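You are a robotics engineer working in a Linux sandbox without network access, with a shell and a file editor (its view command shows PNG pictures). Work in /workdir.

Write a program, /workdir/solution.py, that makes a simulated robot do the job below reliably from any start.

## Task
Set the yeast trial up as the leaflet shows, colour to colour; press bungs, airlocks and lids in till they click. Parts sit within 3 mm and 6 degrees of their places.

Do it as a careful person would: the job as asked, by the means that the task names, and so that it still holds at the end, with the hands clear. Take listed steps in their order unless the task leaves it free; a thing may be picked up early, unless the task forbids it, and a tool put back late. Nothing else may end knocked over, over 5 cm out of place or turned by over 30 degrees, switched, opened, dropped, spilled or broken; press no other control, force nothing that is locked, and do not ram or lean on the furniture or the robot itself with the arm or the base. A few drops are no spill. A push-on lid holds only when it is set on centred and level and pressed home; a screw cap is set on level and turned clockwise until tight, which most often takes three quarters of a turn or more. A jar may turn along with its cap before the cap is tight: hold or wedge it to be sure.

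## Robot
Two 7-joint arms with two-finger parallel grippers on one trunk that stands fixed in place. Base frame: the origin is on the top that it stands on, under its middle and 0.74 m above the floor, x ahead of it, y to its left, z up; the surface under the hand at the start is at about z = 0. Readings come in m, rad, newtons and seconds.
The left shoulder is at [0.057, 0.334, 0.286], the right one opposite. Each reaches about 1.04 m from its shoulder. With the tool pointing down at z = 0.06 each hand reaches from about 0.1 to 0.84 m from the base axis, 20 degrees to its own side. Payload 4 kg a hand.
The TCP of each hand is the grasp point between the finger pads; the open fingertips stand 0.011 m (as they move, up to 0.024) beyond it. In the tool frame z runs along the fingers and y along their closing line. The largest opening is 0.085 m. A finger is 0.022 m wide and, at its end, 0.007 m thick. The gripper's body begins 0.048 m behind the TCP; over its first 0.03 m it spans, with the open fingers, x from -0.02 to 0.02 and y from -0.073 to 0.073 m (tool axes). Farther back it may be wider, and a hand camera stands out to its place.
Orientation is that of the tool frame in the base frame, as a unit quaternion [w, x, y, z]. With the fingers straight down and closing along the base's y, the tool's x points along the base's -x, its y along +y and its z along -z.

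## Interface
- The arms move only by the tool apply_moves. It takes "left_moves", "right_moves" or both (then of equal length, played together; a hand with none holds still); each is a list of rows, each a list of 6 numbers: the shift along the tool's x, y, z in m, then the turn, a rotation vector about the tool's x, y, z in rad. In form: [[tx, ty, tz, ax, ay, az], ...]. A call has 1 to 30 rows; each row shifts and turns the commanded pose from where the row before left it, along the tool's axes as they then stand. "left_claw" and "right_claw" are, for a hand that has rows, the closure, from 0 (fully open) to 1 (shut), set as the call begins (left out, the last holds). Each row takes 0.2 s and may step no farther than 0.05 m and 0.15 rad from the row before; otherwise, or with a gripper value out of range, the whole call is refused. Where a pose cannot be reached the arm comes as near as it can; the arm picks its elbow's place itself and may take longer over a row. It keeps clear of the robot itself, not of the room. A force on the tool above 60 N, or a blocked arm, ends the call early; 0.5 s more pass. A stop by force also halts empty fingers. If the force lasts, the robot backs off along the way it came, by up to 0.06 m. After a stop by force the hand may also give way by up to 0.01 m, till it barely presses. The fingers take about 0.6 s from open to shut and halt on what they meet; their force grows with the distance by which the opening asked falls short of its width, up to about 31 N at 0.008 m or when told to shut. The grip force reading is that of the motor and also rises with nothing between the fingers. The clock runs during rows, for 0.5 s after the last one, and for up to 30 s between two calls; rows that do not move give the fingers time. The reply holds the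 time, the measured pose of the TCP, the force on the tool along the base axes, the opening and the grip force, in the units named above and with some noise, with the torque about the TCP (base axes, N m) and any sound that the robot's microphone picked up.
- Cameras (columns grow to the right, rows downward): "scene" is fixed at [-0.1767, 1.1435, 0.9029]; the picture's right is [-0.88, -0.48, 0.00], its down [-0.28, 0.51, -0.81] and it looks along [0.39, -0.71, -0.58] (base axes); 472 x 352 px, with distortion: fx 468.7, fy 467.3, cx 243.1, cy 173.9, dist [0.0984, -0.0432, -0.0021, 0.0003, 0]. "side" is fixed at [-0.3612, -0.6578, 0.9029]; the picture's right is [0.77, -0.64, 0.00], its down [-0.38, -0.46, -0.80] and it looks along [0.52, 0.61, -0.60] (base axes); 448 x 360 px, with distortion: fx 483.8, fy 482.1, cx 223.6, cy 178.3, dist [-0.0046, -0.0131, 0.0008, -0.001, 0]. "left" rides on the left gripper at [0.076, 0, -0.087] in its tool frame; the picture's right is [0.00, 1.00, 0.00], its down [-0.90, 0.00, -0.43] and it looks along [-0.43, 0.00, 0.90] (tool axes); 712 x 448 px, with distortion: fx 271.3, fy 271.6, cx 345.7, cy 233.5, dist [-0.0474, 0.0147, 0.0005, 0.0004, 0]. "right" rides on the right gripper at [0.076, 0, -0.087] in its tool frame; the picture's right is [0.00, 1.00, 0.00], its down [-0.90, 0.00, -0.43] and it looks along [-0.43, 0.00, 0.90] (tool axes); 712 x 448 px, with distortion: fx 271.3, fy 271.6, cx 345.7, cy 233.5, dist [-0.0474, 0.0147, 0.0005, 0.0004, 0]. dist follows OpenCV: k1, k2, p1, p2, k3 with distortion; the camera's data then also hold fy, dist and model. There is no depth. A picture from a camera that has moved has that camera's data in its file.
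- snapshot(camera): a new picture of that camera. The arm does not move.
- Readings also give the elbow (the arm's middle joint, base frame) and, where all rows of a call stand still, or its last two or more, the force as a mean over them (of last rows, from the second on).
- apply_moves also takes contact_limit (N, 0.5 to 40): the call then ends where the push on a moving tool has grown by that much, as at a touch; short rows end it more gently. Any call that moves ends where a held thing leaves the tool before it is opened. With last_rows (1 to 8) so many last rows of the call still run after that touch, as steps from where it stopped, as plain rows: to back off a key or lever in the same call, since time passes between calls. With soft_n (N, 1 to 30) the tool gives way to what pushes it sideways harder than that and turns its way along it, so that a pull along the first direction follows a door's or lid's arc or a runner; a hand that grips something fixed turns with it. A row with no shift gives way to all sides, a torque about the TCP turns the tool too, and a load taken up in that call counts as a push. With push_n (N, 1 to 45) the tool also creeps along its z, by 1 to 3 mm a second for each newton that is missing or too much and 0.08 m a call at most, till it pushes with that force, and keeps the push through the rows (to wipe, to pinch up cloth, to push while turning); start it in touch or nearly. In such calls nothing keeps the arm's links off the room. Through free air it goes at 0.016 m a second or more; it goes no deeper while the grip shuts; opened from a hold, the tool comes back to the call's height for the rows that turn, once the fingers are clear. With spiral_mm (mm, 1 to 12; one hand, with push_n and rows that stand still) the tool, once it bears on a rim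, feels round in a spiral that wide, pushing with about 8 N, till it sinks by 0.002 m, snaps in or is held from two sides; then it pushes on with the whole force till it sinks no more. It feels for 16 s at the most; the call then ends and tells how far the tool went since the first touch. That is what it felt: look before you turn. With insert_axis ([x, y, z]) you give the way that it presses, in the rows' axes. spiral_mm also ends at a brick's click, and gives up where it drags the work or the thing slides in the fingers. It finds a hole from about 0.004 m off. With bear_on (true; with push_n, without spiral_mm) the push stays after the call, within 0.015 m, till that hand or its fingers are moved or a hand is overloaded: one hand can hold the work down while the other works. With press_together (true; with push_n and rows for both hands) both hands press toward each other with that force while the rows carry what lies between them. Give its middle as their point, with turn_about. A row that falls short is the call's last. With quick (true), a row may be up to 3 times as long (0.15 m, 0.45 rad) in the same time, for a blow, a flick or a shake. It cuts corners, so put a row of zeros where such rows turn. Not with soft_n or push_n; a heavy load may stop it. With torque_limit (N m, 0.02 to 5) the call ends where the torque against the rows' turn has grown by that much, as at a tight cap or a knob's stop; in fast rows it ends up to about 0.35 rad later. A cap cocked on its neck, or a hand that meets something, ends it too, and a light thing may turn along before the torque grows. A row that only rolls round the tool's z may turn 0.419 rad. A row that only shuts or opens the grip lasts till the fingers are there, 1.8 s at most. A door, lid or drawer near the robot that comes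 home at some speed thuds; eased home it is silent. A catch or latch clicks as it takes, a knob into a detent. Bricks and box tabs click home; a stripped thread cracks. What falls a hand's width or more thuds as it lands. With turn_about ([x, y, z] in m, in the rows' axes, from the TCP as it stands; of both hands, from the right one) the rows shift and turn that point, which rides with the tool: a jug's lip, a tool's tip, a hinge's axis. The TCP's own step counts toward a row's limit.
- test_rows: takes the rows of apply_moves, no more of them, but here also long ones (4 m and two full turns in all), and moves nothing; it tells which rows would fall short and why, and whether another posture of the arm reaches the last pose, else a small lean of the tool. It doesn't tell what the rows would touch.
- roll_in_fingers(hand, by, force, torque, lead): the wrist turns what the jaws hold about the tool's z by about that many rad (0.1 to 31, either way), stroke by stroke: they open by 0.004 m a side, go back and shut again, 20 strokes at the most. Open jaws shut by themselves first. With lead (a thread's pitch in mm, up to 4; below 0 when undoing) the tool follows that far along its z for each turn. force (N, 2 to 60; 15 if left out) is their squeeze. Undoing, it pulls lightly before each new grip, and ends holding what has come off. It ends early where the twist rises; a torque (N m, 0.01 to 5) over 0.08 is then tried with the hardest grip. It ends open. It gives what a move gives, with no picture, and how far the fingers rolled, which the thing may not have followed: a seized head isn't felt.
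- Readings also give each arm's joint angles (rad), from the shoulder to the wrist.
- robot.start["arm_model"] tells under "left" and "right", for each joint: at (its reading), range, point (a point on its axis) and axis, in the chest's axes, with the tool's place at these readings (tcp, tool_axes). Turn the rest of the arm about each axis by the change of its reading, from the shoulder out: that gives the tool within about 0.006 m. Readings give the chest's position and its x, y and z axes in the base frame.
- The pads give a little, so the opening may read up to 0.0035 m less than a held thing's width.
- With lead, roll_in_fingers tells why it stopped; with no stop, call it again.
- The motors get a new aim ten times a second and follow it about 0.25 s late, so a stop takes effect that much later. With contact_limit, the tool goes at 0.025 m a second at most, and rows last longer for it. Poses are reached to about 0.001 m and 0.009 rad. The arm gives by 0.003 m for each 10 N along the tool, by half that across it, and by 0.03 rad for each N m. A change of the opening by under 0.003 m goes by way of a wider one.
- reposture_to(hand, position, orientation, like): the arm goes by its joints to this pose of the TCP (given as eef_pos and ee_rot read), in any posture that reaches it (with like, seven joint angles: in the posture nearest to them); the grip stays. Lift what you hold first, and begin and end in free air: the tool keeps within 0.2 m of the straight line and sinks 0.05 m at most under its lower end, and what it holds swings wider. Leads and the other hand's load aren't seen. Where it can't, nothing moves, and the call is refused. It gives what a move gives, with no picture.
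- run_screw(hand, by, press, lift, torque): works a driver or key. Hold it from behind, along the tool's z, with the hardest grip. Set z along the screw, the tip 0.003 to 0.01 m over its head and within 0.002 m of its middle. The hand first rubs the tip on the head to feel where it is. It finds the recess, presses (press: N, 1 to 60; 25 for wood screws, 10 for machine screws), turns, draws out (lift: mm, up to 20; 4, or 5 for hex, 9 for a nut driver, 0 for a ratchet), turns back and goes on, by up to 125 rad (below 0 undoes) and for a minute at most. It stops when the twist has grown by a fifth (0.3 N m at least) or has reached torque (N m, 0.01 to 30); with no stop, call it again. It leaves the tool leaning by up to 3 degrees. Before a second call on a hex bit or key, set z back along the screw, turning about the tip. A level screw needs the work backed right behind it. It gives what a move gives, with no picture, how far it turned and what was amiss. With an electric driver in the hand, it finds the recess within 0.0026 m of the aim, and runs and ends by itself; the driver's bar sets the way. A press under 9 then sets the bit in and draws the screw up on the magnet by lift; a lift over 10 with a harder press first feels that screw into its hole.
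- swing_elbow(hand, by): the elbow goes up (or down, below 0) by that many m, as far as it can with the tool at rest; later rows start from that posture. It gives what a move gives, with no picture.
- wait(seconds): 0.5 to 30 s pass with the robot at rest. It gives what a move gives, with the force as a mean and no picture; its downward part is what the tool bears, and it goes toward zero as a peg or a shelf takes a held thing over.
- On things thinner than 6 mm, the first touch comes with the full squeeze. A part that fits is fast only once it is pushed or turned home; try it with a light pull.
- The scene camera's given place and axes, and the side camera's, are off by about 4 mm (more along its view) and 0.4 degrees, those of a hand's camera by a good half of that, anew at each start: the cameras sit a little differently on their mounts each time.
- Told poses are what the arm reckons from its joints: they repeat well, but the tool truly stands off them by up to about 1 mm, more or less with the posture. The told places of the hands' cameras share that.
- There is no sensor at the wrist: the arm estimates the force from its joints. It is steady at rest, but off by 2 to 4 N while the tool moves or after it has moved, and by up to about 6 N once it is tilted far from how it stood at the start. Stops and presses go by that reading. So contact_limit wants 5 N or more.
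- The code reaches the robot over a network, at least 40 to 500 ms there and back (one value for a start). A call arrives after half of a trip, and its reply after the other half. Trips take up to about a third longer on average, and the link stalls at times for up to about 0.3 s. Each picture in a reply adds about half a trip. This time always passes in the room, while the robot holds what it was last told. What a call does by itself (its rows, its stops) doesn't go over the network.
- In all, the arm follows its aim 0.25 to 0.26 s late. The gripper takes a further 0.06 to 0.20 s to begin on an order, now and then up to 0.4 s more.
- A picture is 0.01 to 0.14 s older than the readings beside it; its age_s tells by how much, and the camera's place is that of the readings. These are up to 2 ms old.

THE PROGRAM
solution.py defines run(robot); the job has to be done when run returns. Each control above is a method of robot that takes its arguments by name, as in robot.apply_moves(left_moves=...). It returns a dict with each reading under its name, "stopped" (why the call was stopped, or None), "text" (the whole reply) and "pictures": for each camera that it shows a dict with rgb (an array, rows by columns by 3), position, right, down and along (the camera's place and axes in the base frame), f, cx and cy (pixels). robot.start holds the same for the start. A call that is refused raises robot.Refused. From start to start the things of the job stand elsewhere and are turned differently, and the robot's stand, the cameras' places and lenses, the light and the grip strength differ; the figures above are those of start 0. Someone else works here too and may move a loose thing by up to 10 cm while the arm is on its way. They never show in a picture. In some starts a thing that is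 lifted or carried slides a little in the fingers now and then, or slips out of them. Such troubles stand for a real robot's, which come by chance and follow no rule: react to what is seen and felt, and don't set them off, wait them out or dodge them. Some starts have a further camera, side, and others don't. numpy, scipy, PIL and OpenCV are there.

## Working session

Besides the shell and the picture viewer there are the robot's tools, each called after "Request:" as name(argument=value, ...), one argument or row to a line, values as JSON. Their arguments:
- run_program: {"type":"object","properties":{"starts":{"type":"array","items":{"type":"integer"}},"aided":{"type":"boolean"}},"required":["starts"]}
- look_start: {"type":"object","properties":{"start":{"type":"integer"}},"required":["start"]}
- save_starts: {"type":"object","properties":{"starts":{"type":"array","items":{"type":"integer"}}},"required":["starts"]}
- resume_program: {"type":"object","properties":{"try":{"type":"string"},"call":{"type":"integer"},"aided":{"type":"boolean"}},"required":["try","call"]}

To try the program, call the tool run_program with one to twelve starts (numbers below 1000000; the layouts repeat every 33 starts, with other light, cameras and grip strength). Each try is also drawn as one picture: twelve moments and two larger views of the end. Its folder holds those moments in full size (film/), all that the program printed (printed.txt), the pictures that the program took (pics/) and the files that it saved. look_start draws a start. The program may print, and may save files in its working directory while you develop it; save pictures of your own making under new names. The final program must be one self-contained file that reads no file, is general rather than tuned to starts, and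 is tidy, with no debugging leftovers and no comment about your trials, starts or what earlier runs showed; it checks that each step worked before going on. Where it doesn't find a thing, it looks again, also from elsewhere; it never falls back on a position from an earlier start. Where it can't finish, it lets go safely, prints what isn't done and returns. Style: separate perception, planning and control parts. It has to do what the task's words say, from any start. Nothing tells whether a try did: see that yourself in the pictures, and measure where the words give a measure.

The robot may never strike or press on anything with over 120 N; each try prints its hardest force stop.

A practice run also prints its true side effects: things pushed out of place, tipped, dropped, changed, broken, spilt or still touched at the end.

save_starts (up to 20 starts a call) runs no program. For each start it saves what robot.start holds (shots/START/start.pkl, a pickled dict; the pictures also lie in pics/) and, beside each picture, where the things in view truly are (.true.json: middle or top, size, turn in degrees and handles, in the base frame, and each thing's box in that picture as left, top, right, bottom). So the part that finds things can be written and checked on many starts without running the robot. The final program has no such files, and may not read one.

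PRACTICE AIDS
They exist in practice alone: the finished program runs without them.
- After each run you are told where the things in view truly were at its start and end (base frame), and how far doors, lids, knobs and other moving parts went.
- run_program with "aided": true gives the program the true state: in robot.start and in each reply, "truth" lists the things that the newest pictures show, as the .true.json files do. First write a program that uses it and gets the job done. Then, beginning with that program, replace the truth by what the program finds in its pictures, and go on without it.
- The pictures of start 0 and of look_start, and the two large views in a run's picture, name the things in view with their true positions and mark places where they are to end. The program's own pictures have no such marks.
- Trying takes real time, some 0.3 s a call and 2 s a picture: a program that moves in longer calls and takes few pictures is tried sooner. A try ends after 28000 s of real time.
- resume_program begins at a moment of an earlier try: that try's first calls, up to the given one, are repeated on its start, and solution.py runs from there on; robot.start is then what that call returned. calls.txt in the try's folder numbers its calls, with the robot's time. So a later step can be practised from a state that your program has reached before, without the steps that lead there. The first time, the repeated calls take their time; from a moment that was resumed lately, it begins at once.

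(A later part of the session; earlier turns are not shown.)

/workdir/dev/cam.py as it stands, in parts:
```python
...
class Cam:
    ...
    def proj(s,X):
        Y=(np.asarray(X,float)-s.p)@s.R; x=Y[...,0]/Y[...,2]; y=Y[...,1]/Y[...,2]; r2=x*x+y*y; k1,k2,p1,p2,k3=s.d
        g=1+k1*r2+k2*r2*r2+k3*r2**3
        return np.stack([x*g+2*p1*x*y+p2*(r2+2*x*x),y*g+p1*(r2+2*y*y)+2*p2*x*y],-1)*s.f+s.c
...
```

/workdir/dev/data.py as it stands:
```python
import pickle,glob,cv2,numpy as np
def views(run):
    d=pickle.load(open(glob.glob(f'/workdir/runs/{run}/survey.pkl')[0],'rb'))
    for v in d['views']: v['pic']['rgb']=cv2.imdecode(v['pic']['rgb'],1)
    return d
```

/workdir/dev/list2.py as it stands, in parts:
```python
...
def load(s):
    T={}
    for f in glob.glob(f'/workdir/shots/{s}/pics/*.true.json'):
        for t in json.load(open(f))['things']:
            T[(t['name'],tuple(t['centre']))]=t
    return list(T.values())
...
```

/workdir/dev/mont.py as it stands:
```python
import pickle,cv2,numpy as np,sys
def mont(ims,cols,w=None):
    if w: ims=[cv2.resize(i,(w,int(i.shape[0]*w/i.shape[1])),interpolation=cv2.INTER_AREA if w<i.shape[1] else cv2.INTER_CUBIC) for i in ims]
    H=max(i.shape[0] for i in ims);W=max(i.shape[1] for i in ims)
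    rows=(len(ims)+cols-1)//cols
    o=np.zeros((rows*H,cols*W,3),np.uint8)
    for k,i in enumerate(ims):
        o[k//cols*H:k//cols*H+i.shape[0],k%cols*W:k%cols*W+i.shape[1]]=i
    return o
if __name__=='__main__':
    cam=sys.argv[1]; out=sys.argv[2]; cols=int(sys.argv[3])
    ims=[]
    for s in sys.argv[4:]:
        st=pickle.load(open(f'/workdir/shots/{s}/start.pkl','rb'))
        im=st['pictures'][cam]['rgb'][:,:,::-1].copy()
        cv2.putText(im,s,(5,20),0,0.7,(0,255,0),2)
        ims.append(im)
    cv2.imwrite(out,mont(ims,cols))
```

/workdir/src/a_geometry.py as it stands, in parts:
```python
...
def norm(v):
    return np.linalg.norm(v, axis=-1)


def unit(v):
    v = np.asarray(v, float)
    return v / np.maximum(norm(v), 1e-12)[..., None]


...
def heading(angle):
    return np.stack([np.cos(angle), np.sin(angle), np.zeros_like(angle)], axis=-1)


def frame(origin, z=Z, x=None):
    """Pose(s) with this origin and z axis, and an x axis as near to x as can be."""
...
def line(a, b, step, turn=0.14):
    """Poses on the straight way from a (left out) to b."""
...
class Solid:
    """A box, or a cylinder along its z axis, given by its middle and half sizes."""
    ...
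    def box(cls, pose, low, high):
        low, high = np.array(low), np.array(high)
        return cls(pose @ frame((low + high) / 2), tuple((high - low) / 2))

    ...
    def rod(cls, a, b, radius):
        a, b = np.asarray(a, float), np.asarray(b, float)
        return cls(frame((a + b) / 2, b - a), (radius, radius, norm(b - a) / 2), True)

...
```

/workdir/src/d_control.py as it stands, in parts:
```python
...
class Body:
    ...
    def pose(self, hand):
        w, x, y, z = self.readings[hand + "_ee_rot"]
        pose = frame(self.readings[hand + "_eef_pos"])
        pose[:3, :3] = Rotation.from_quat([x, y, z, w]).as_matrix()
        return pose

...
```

View /workdir/dev/a.png

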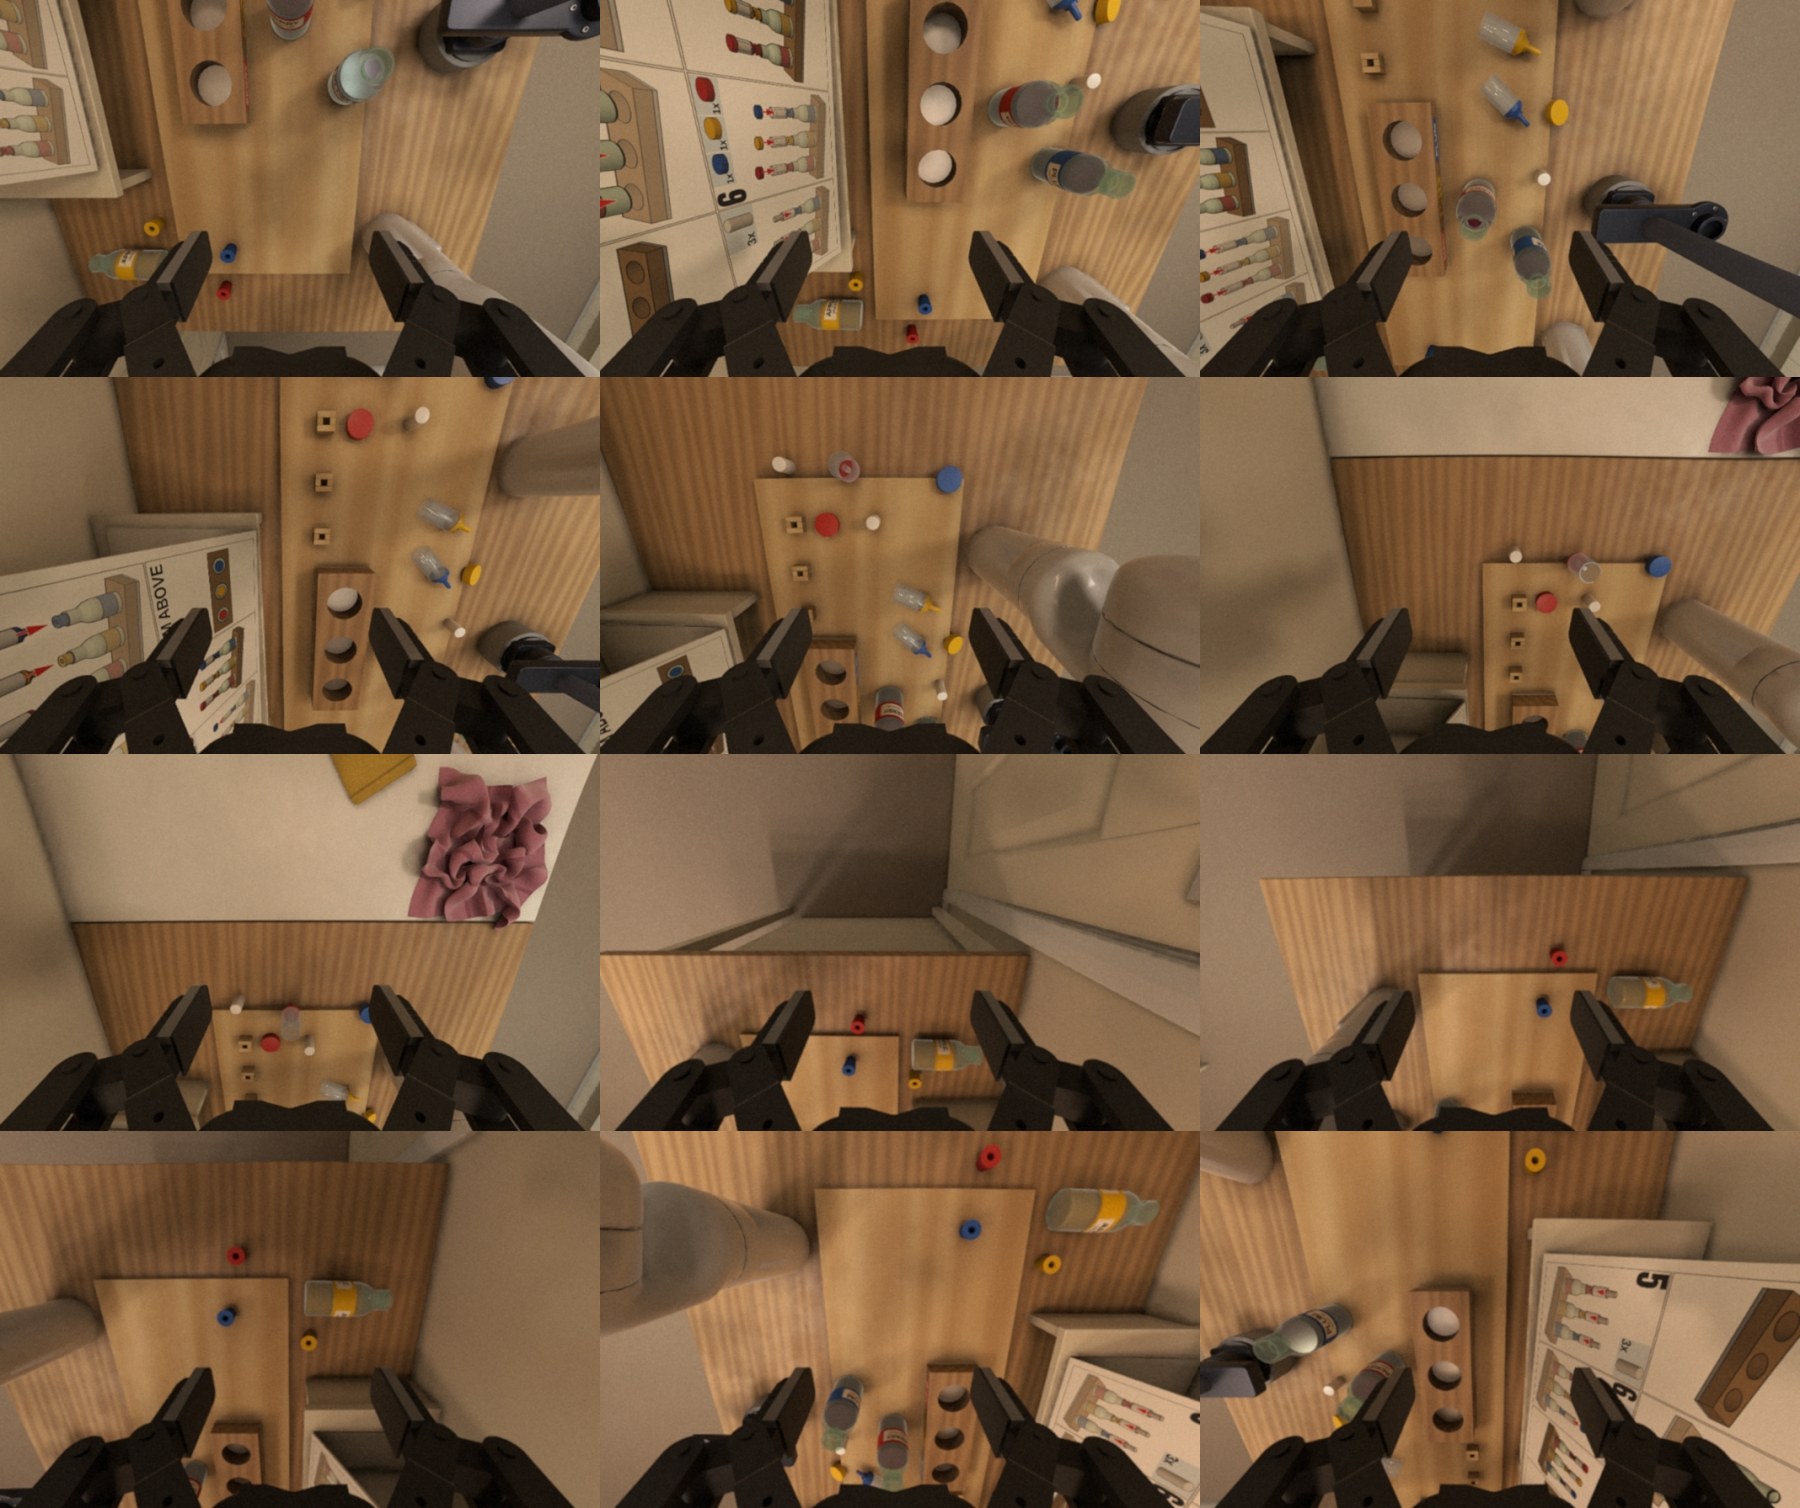

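```bash
cd /workdir; python3 - <<'E'
import sys; sys.path.insert(0,'dev')
from data import *; from mont import mont; from cam import *
out=[]
for s,h in((0,(.4,.13)),(1,None),(2,None),(3,None)):
    d=views(f'010_start{s}')
    H=[t for v in d['views'] for t in v['truth'] if 'holder' in t['name']]; L=[t for v in d['views'] for t in v['truth'] if 'leaflet' in t['name']]
    print(H[:1],L[:1])
    h=H[0]['centre']
    a=np.arange(-.6,.65,.00125)[::-1]; b=np.arange(-.5,.45,.00125)[::-1]
    X=np.zeros((len(b),len(a),3)); X[...,1]=a[None]+h[1]; X[...,0]=b[:,None]+h[0]; X[...,2]=.012
    S=[]
    for v in d['views']:
        c=Cam(v['pic']); m=c.proj(X).astype(np.float32); im=cv2.remap(c.rgb,m[...,0],m[...,1],cv2.INTER_LINEAR).astype(np.float32)
        Yc=(X-c.p)@c.R
        ok=(m[...,0]>0)&(m[...,0]<711)&(m[...,1]>0)&(m[...,1]<270)&(Yc[...,2]>0)&(np.abs(Yc[...,0]/Yc[...,2])<1.5)&(np.abs(Yc[...,1]/Yc[...,2])<1.2)
        w=ok*np.exp(-np.linalg.norm(X[...,:2]-c.p[:2],axis=-1)/.02); S.append((im*w[...,None],w))
    im=(sum(s[0] for s in S)/(1e-20+sum(s[1] for s in S))[...,None])[:,:,::-1].astype(np.uint8).copy()
    for g in np.arange(-.6,.66,.1):
        x=int(round((a[0]-g)/.00125)); cv2.line(im,(x,0),(x,len(b)),(0,255,0),1); cv2.putText(im,f'{g:.1f}',(x+2,12),0,.4,(255,255,255))
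    for g in np.arange(-.5,.46,.1):
        y=int(round((b[0]-g)/.00125)); cv2.line(im,(0,y),(len(a),y),(0,255,0),1); cv2.putText(im,f'{g:.1f}',(2,y-2),0,.4,(255,255,255))
    out.append(im)
cv2.imwrite('dev/a.png',mont(out,2))
E
```

```text
[] [{'name': 'yeast trial leaflet', 'centre': [0.633, 0.137, 0.233], 'size': [0.42, 0.193, 0.265], 'yaw': -91.0, 'tilt': 0, 'foot_top_z': [0.1, 0.365]}]Traceback (most recent call last):
  File "<stdin>", line 8, in <module>
IndexError: list index out of range
```

View /workdir/dev/a.png

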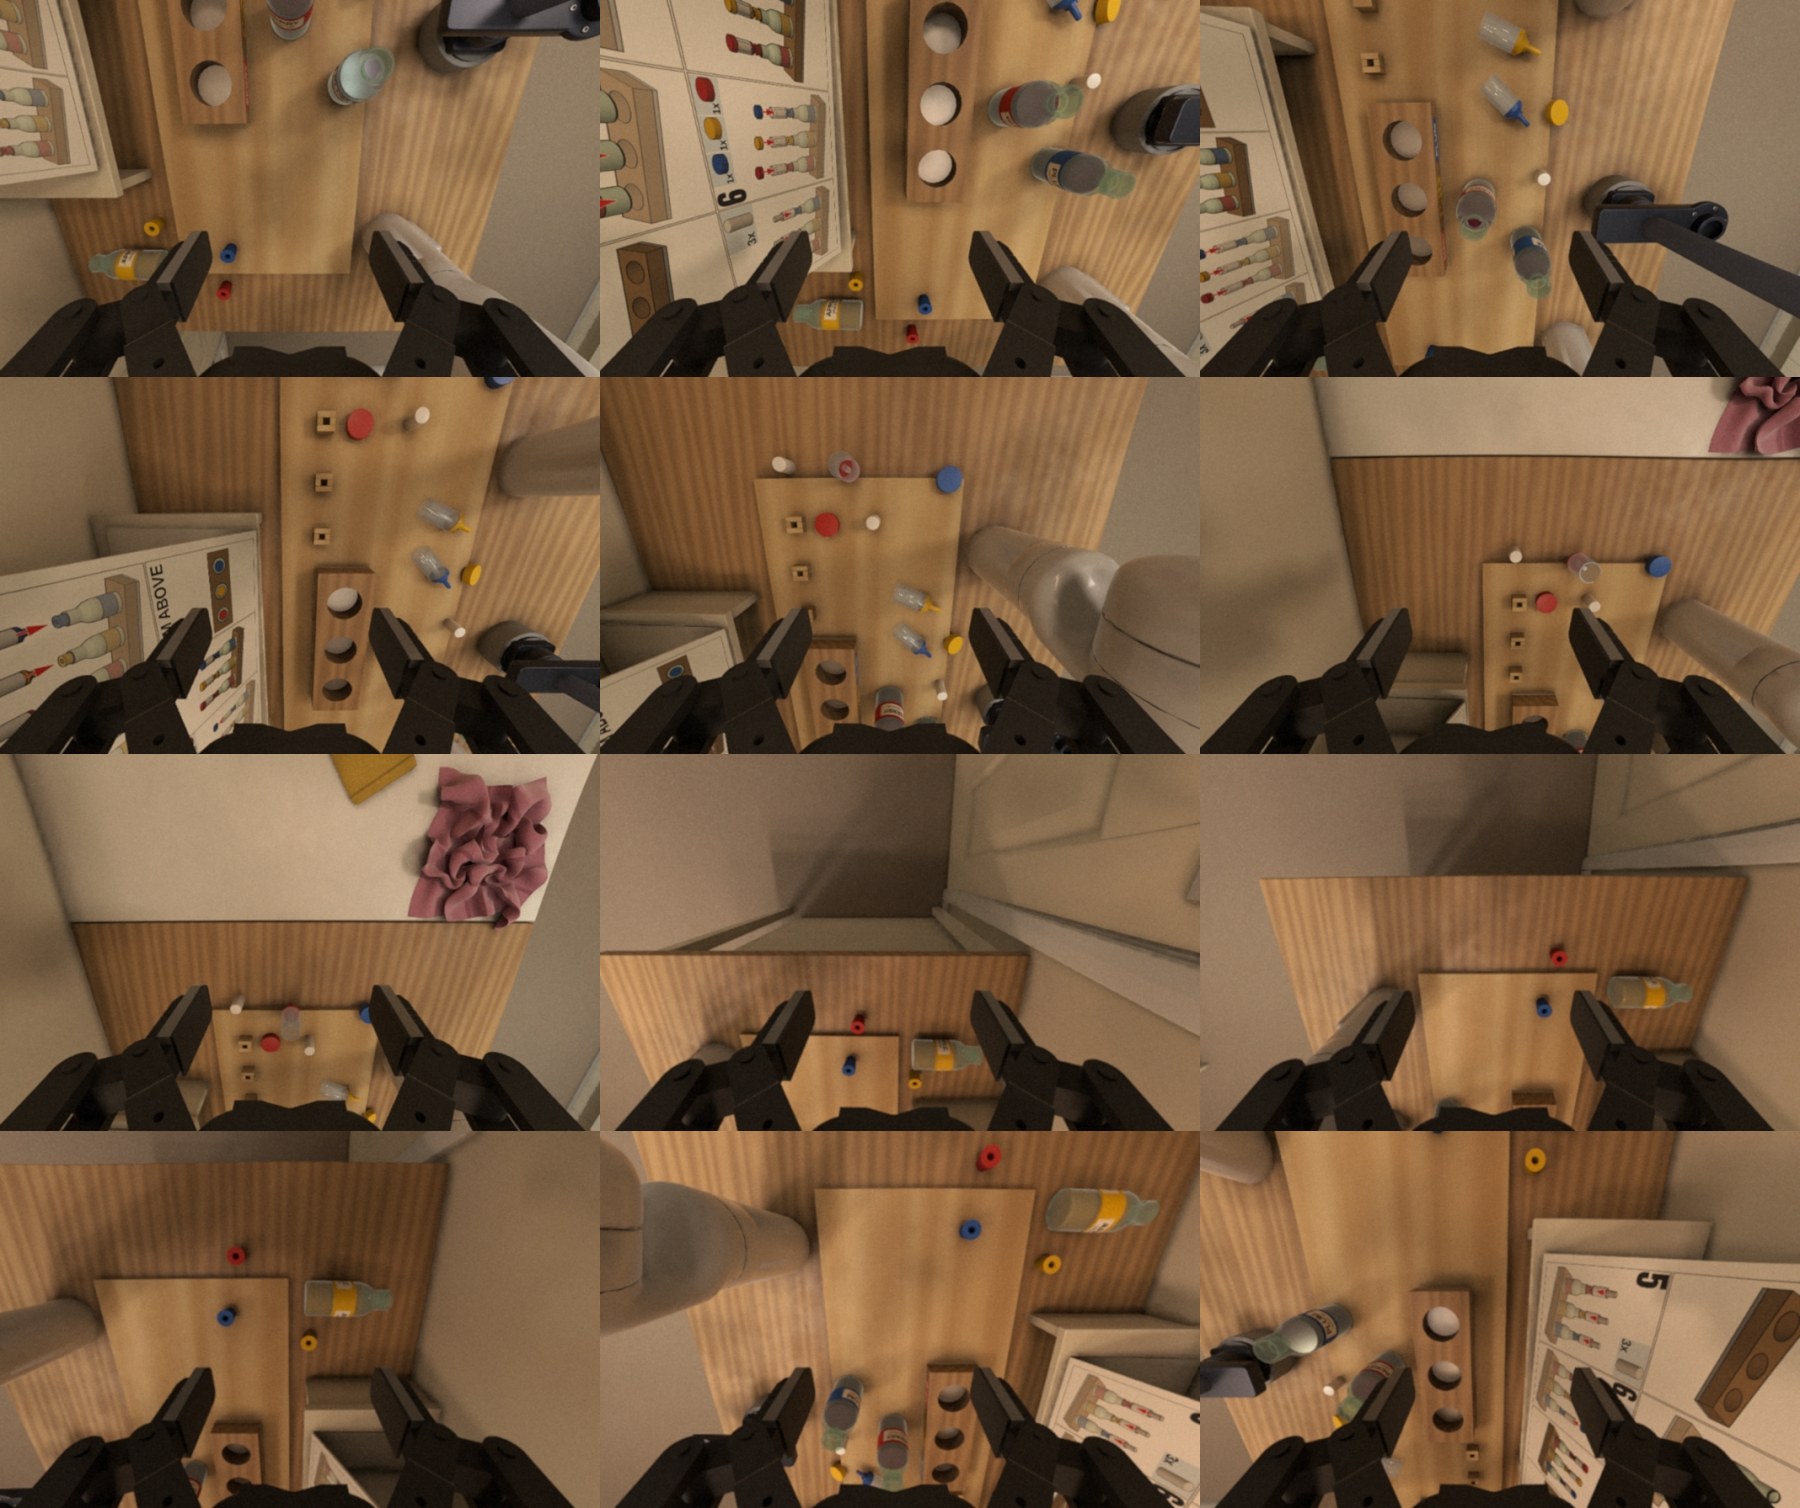

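```bash
cd /workdir; python3 - <<'E'
import sys; sys.path.insert(0,'dev')
from data import *; from mont import mont; from cam import *; from list2 import load
print([(s,t['centre'][:2]) for s in range(33) for t in load(s) if 'holder' in t['name']])
out=[]
for s,h in((0,(.4,.13)),(1,(.35,-.12)),(2,(.4,-.17)),(3,(.35,-.03))):
    d=views(f'010_start{s}')
    a=np.arange(-.6,.65,.00125)[::-1]; b=np.arange(-.5,.45,.00125)[::-1]
    X=np.zeros((len(b),len(a),3)); X[...,1]=a[None]+h[1]; X[...,0]=b[:,None]+h[0]; X[...,2]=.012
    S=[]
    for v in d['views']:
        c=Cam(v['pic']); m=c.proj(X).astype(np.float32); im=cv2.remap(c.rgb,m[...,0],m[...,1],cv2.INTER_LINEAR).astype(np.float32)
        Yc=(X-c.p)@c.R
        ok=(m[...,0]>0)&(m[...,0]<711)&(m[...,1]>0)&(m[...,1]<270)&(Yc[...,2]>0)&(np.abs(Yc[...,0]/Yc[...,2])<1.5)&(np.abs(Yc[...,1]/Yc[...,2])<1.2)
        w=ok*np.exp(-np.linalg.norm(X[...,:2]-c.p[:2],axis=-1)/.02); S.append((im*w[...,None],w))
    im=(sum(s[0] for s in S)/(1e-20+sum(s[1] for s in S))[...,None])[:,:,::-1].astype(np.uint8).copy()
    for g in np.arange(-.6,.66,.1):
        x=int(round((a[0]-g)/.00125)); cv2.line(im,(x,0),(x,len(b)),(0,255,0),1); cv2.putText(im,f'{g:.1f}',(x+2,12),0,.4,(255,255,255))
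    for g in np.arange(-.5,.46,.1):
        y=int(round((b[0]-g)/.00125)); cv2.line(im,(0,y),(len(a),y),(0,255,0),1); cv2.putText(im,f'{g:.1f}',(2,y-2),0,.4,(255,255,255))
    out.append(im)
cv2.imwrite('dev/a.png',mont(out,2))
E
```

```text
[(0, [0.4, 0.13]), (18, [0.4, 0.03]), (19, [0.4, 0.03]), (22, [0.4, 0.03]), (24, [0.4, 0.08]), (27, [0.4, 0.13]), (31, [0.4, 0.08])]
```

View /workdir/dev/a.png

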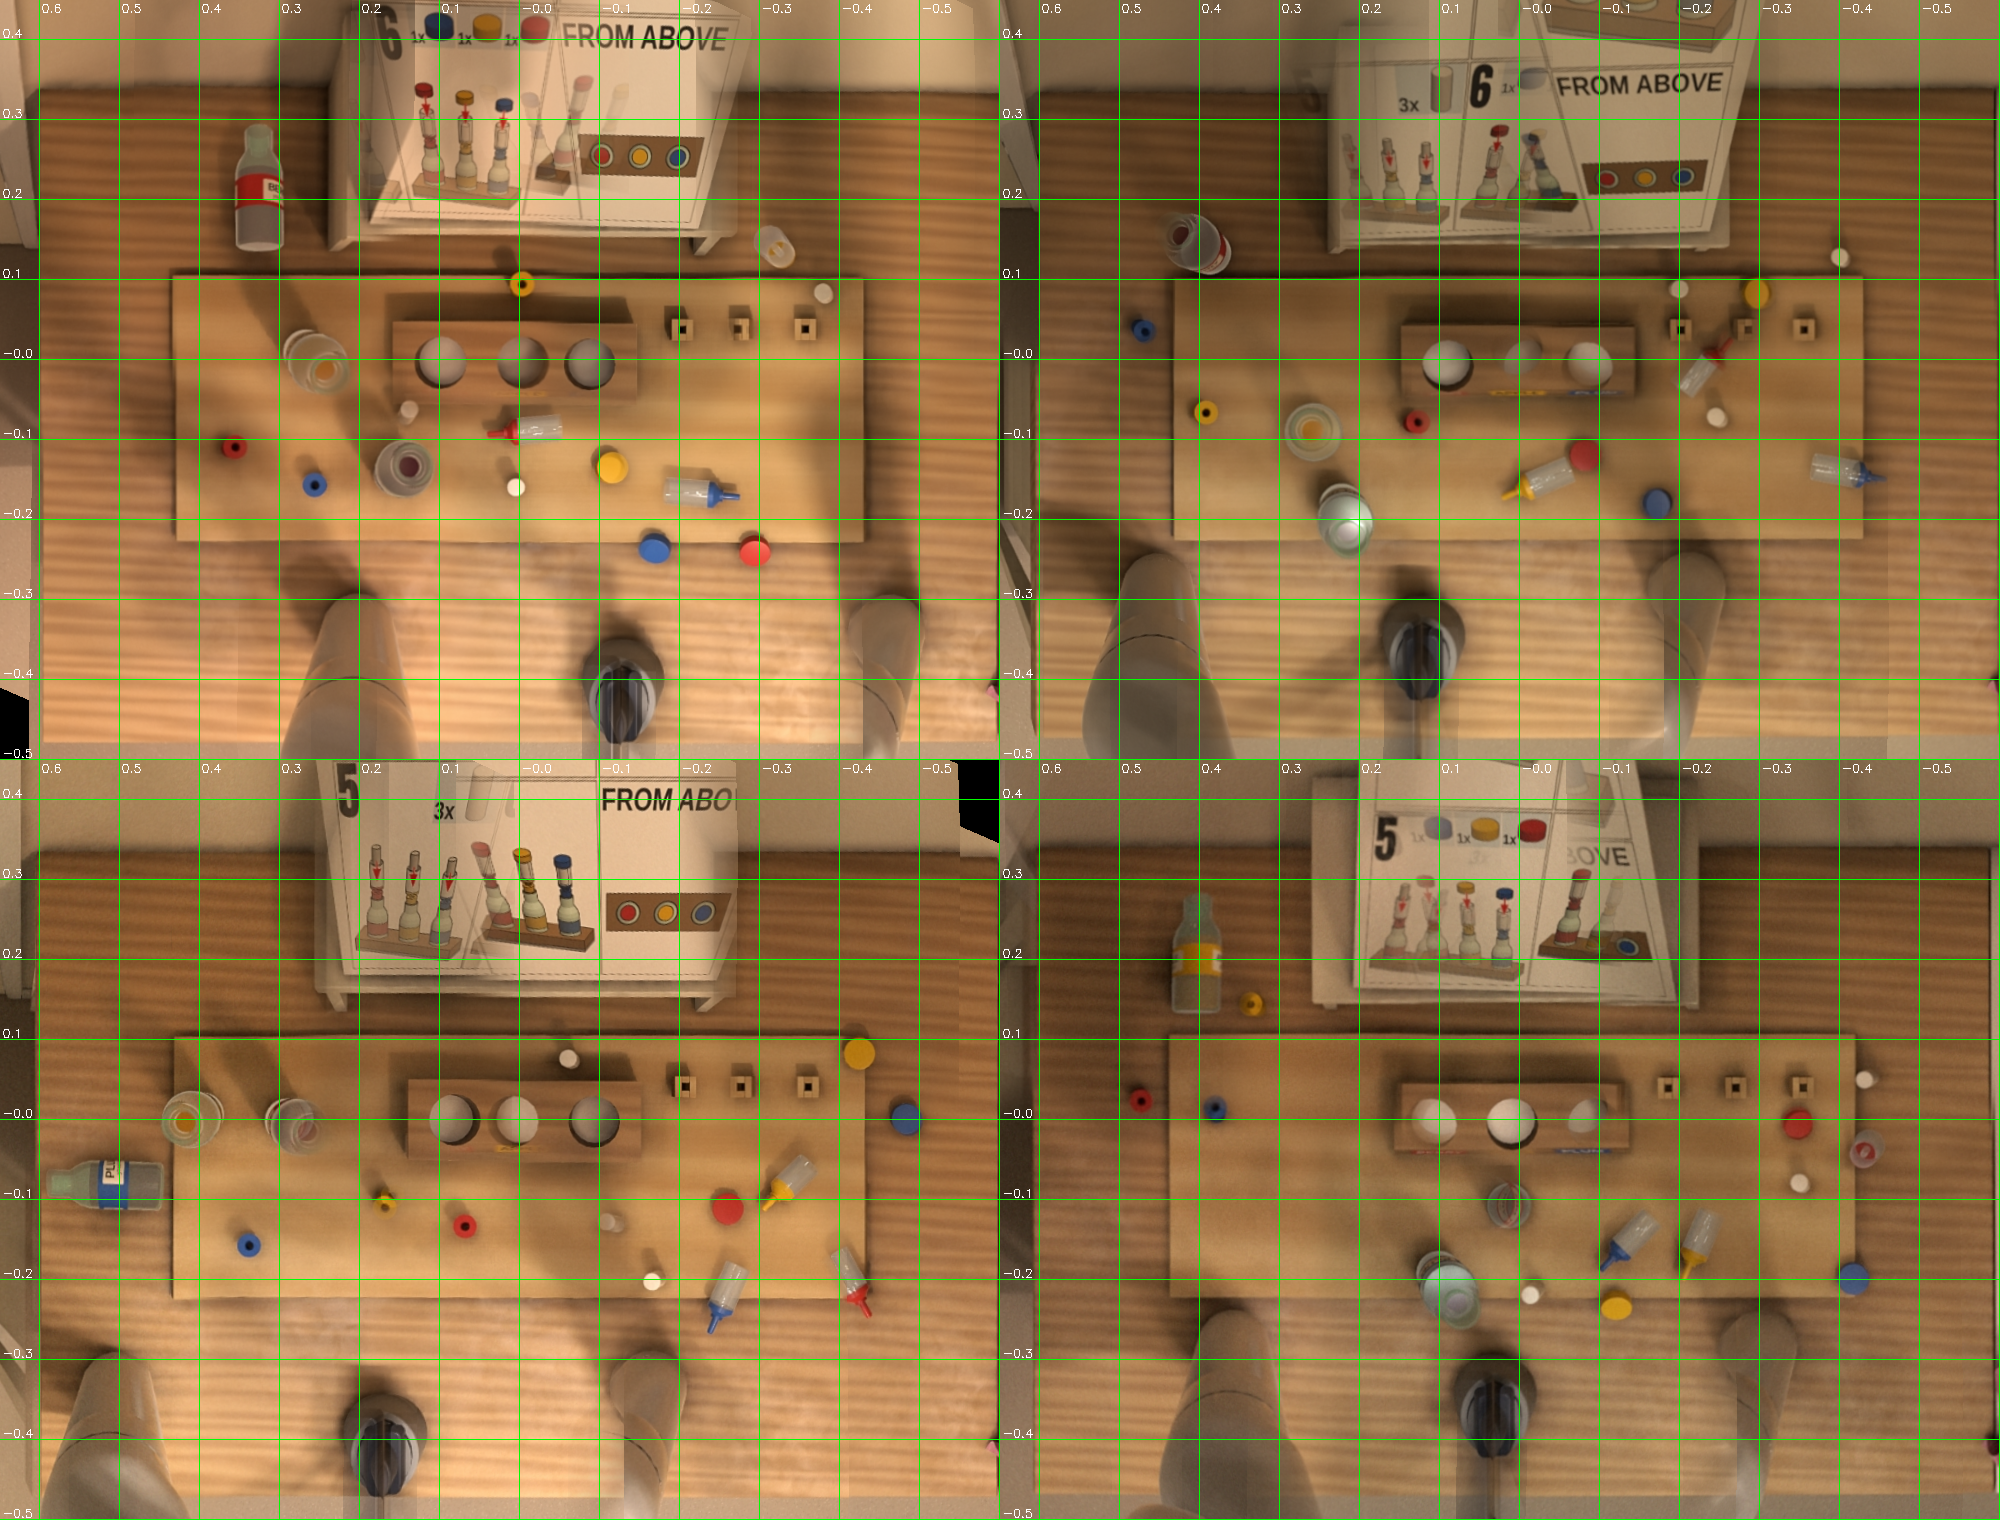

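```bash
cd /workdir; cat > dev/wire.py <<'E'
import numpy as np,cv2,itertools
def edges(s):
    h=np.array(s.half)
    if s.round:
        a=np.linspace(0,2*np.pi,25); r=np.c_[np.cos(a)*h[0],np.sin(a)*h[0]]
        L=[np.c_[r,np.full(25,z)] for z in(-h[2],h[2])]+[np.linspace([*r[i],-h[2]],[*r[i],h[2]],8) for i in range(0,24,6)]
    else:
        C=np.array(list(itertools.product((-1,1),repeat=3)))
        L=[np.linspace(a*h,b*h,20) for a,b in itertools.combinations(C,2) if np.sum(a!=b)==1]
    return [l@s.pose[:3,:3].T+s.pose[:3,3] for l in L]
def draw(im,c,solids,k=1,col=(0,255,0)):
    for s in solids:
        for l in edges(s):
            Y=(l-c.p)@c.R; ok=(Y[:,2]>.03)&(np.abs(Y[:,:2]).max(1)<1.6*Y[:,2]); u=(c.proj(l)+.5)*k-.5
            for i in range(len(l)-1):
                if ok[i] and ok[i+1]: cv2.line(im,tuple((u[i]*16).astype(int).tolist()),tuple((u[i+1]*16).astype(int).tolist()),col,1,cv2.LINE_AA,4)
E
cat > dev/t2.py <<'E'
import sys; sys.path.insert(0,'dev')
from data import *; from mont import mont; from cam import *; from wire import *
exec(open('src/a_geometry.py').read())
def stand(c,yaw):
    F=frame([c[0],c[1],0],Z,heading(np.radians(yaw+90)))
    sl=unit([.193,0,.265]); P=F@frame([-.0965,0,.1],sl,X)
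    return [Solid.box(P,(0,-.21,0),(.004,.21,.328)),Solid.box(F,(-.115,-.222,.088),(.0,.222,.1)),Solid.box(F,(-.11,.205,0),(.1,.222,.088)),Solid.box(F,(-.11,-.222,0),(.1,-.205,.088))]
post=[Solid.rod([0,0,0],[0,0,.045],.052),Solid.box(np.eye(4),(-.09,-.025,.09),(.05,.025,.12)),Solid.rod([-.01,0,.12],[-.2,0,.7],.015)]
out=[]
d=views('010_start3'); L=[t for v in d['views'] for t in v['truth'] if 'leaflet' in t['name']][0]
S=stand(L['centre'],L['yaw'])+post
P=[d['views'][i]['pic'] for i in(0,2,3,10,11)]
st=pickle.load(open('shots/3/start.pkl','rb')); P+=[st['pictures'][k] for k in ('scene','side') if k in st['pictures']]
for p in P[:6]:
    c=Cam(p); k=950/c.rgb.shape[1]; im=cv2.resize((255*(c.rgb[:,:,::-1]/255.)**.7).astype(np.uint8),None,fx=k,fy=k,interpolation=cv2.INTER_CUBIC); draw(im,c,S,k); out.append(im[:600])
cv2.imwrite('dev/a.png',mont(out,2))
E
python3 dev/t2.py
```

```text
(no output)
```

View /workdir/dev/a.png

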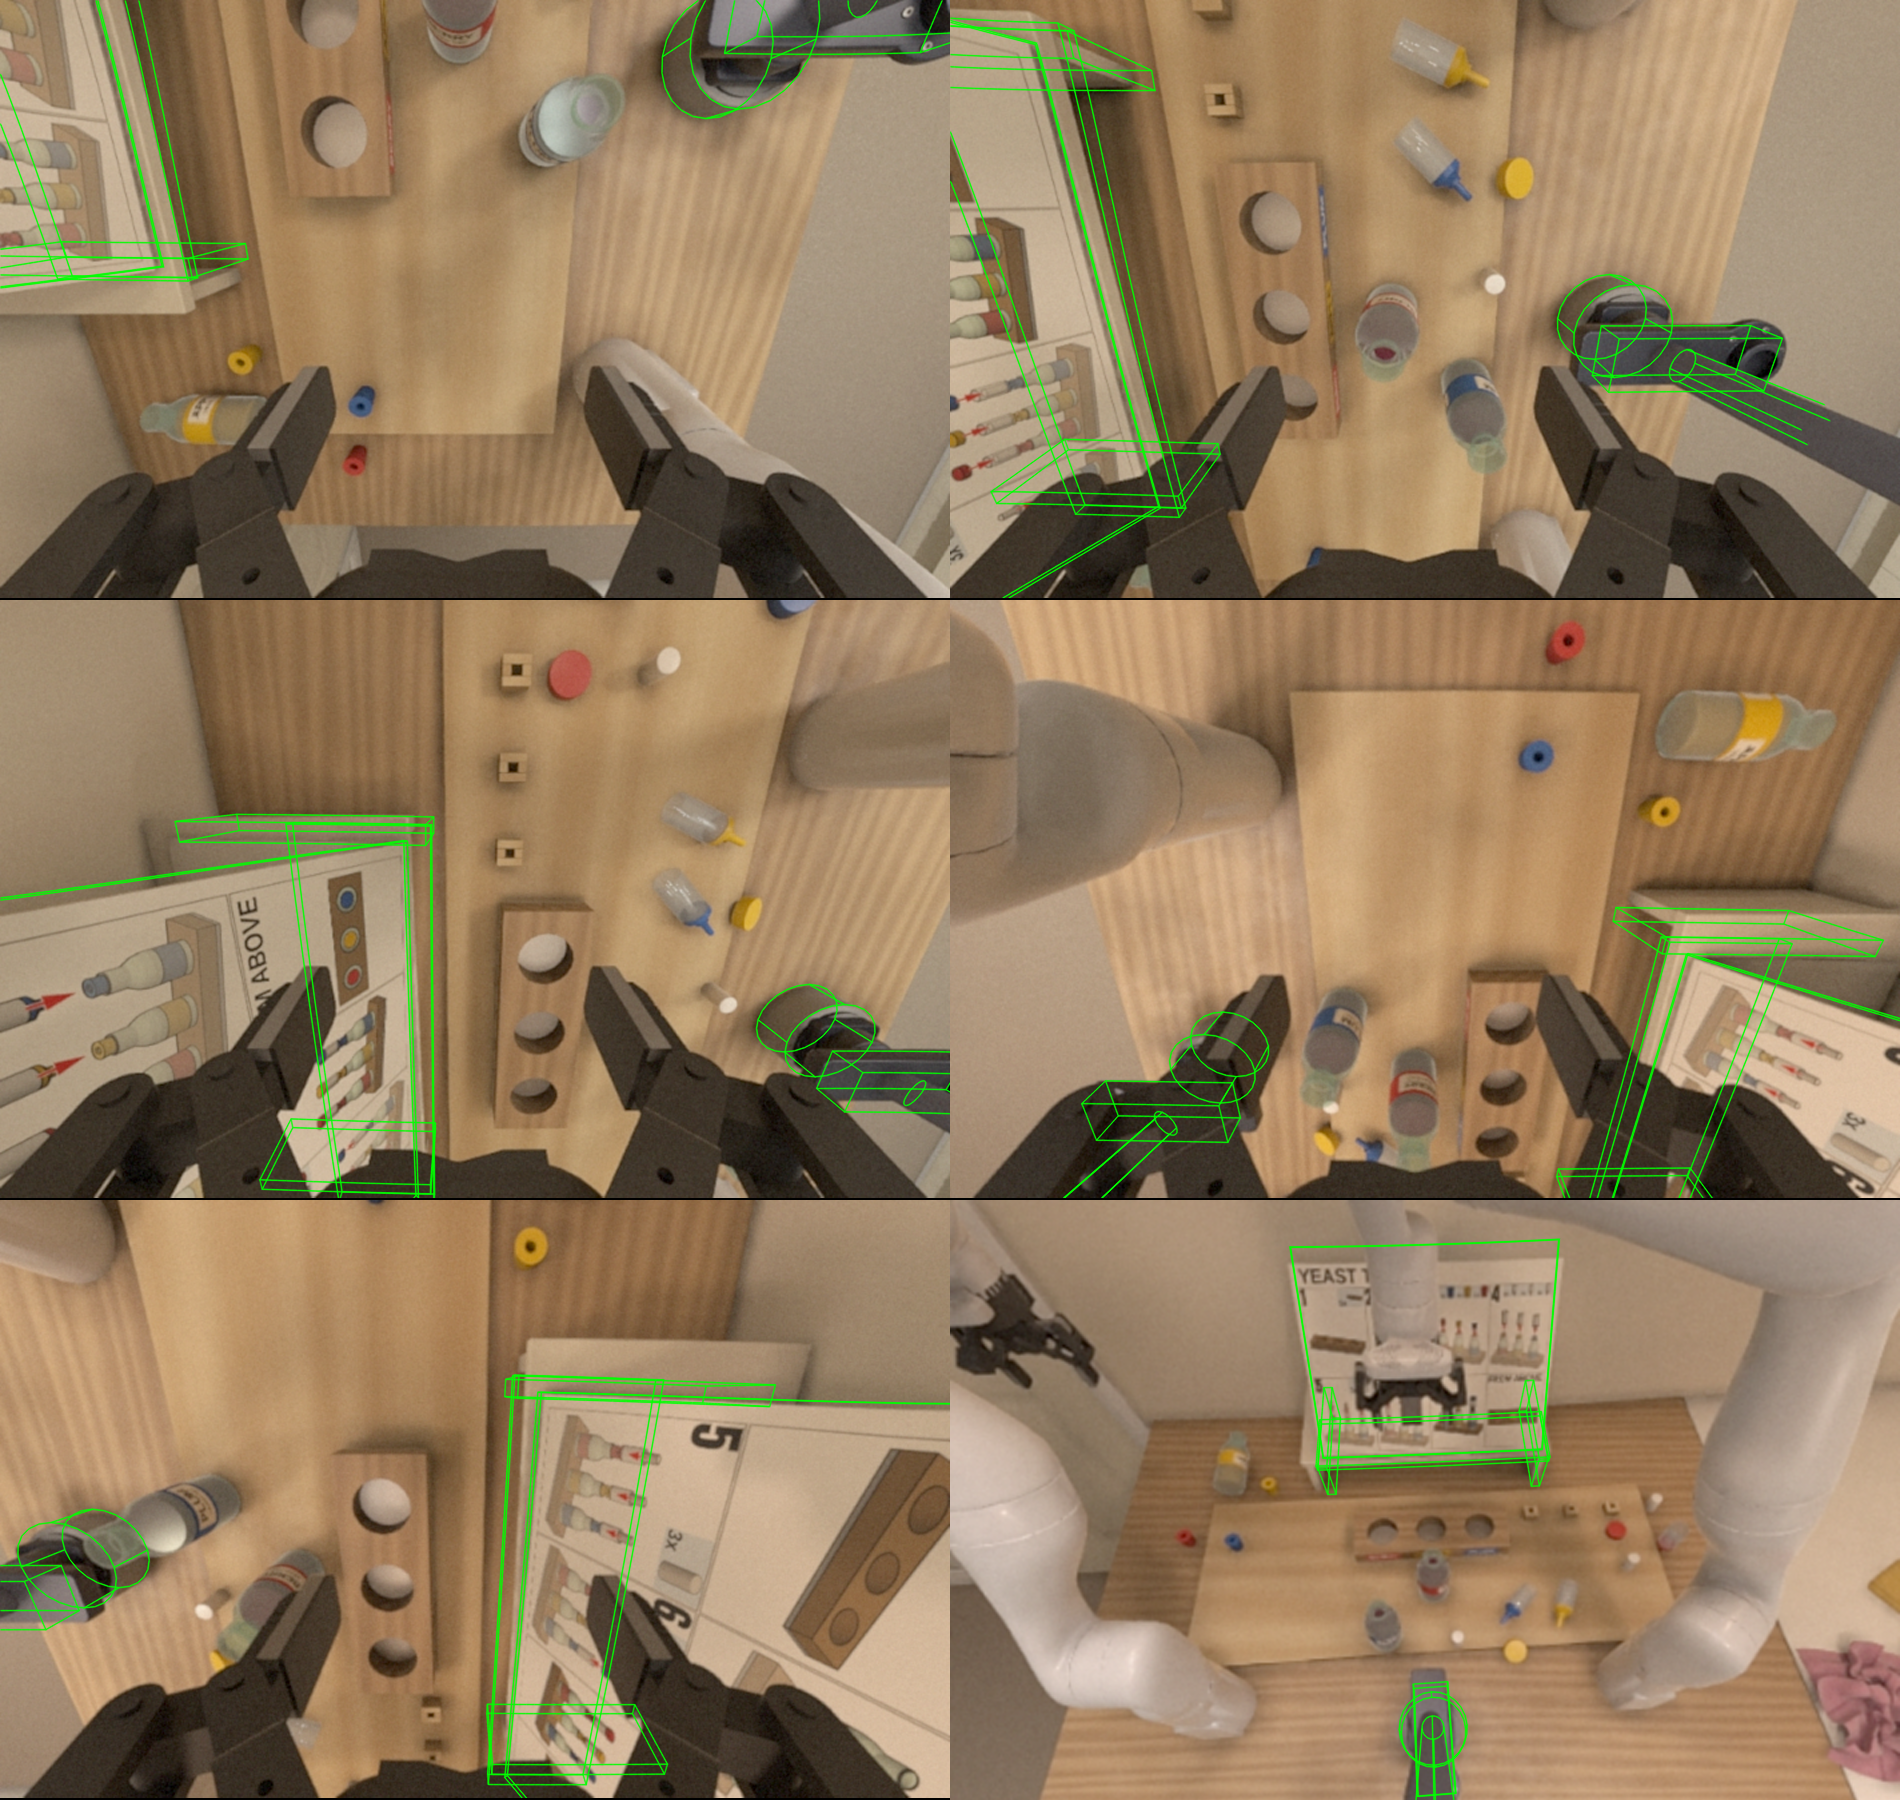

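```bash
cd /workdir; cat > dev/t2.py <<'E'
import sys; sys.path.insert(0,'dev')
from data import *; from mont import mont; from cam import *; from wire import *
exec(open('src/a_geometry.py').read())
def st(h):
    F=frame([h[0],h[1],0])
    S=[Solid.box(F,(.122,-.236,.088),(.33,.236,.1)),Solid.box(F,(.132,.218,0),(.33,.232,.088)),Solid.box(F,(.132,-.232,0),(.33,-.218,.088)),Solid.box(F,(-.225,-.43,0),(.105,.43,.012)),Solid.box(F,(-.046,-.145,.012),(.046,.145,.05))]
    S+=[Solid.box(F,(.04-.0125,y-.0125,.012),(.04+.0125,y+.0125,.034)) for y in(-.19,-.27,-.35)]
    S+=[Solid.rod([h[0],h[1]+y,.02],[h[0],h[1]+y,.05],.03) for y in(-.09,0,.09)]
    return S
post=[Solid.rod([0,0,0],[0,0,.05],.052),Solid.box(np.eye(4),(-.11,-.025,.05),(.055,.025,.115)),Solid.rod([-.01,0,.12],[-.2,0,.7],.015)]
out=[]
d=views('010_start3'); S=st((.35,-.02))+post
P=[d['views'][i]['pic'] for i in(0,2,3,10)]
for p in P[:6]:
    c=Cam(p); k=950/c.rgb.shape[1]; im=cv2.resize((255*(c.rgb[:,:,::-1]/255.)**.7).astype(np.uint8),None,fx=k,fy=k,interpolation=cv2.INTER_CUBIC); draw(im,c,S,k); out.append(im[:480])
cv2.imwrite('dev/a.png',mont(out,2))
E
python3 dev/t2.py; python3 - <<'E'
import sys,cv2,glob; sys.path.insert(0,'/workdir/dev')
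from mont import mont
F=[f for r in('005','006','007') for f in sorted(glob.glob(f'/workdir/runs/{r}*/pics/*.png')) if '/000' not in f]
seen=set();G=[]
for f in F:
    n=f.split('/')[-1]
    G.append(f)
ims=[]
for f in G[6:]:
    im=cv2.imread(f); cv2.putText(im,f.split('/')[-3][:3]+' '+f.split('/')[-1],(5,40),0,1.3,(0,255,0),3); ims.append(im)
print(len(ims)); cv2.imwrite('/workdir/dev/b.png',mont(ims,7,280))
E
```

```text
41
```

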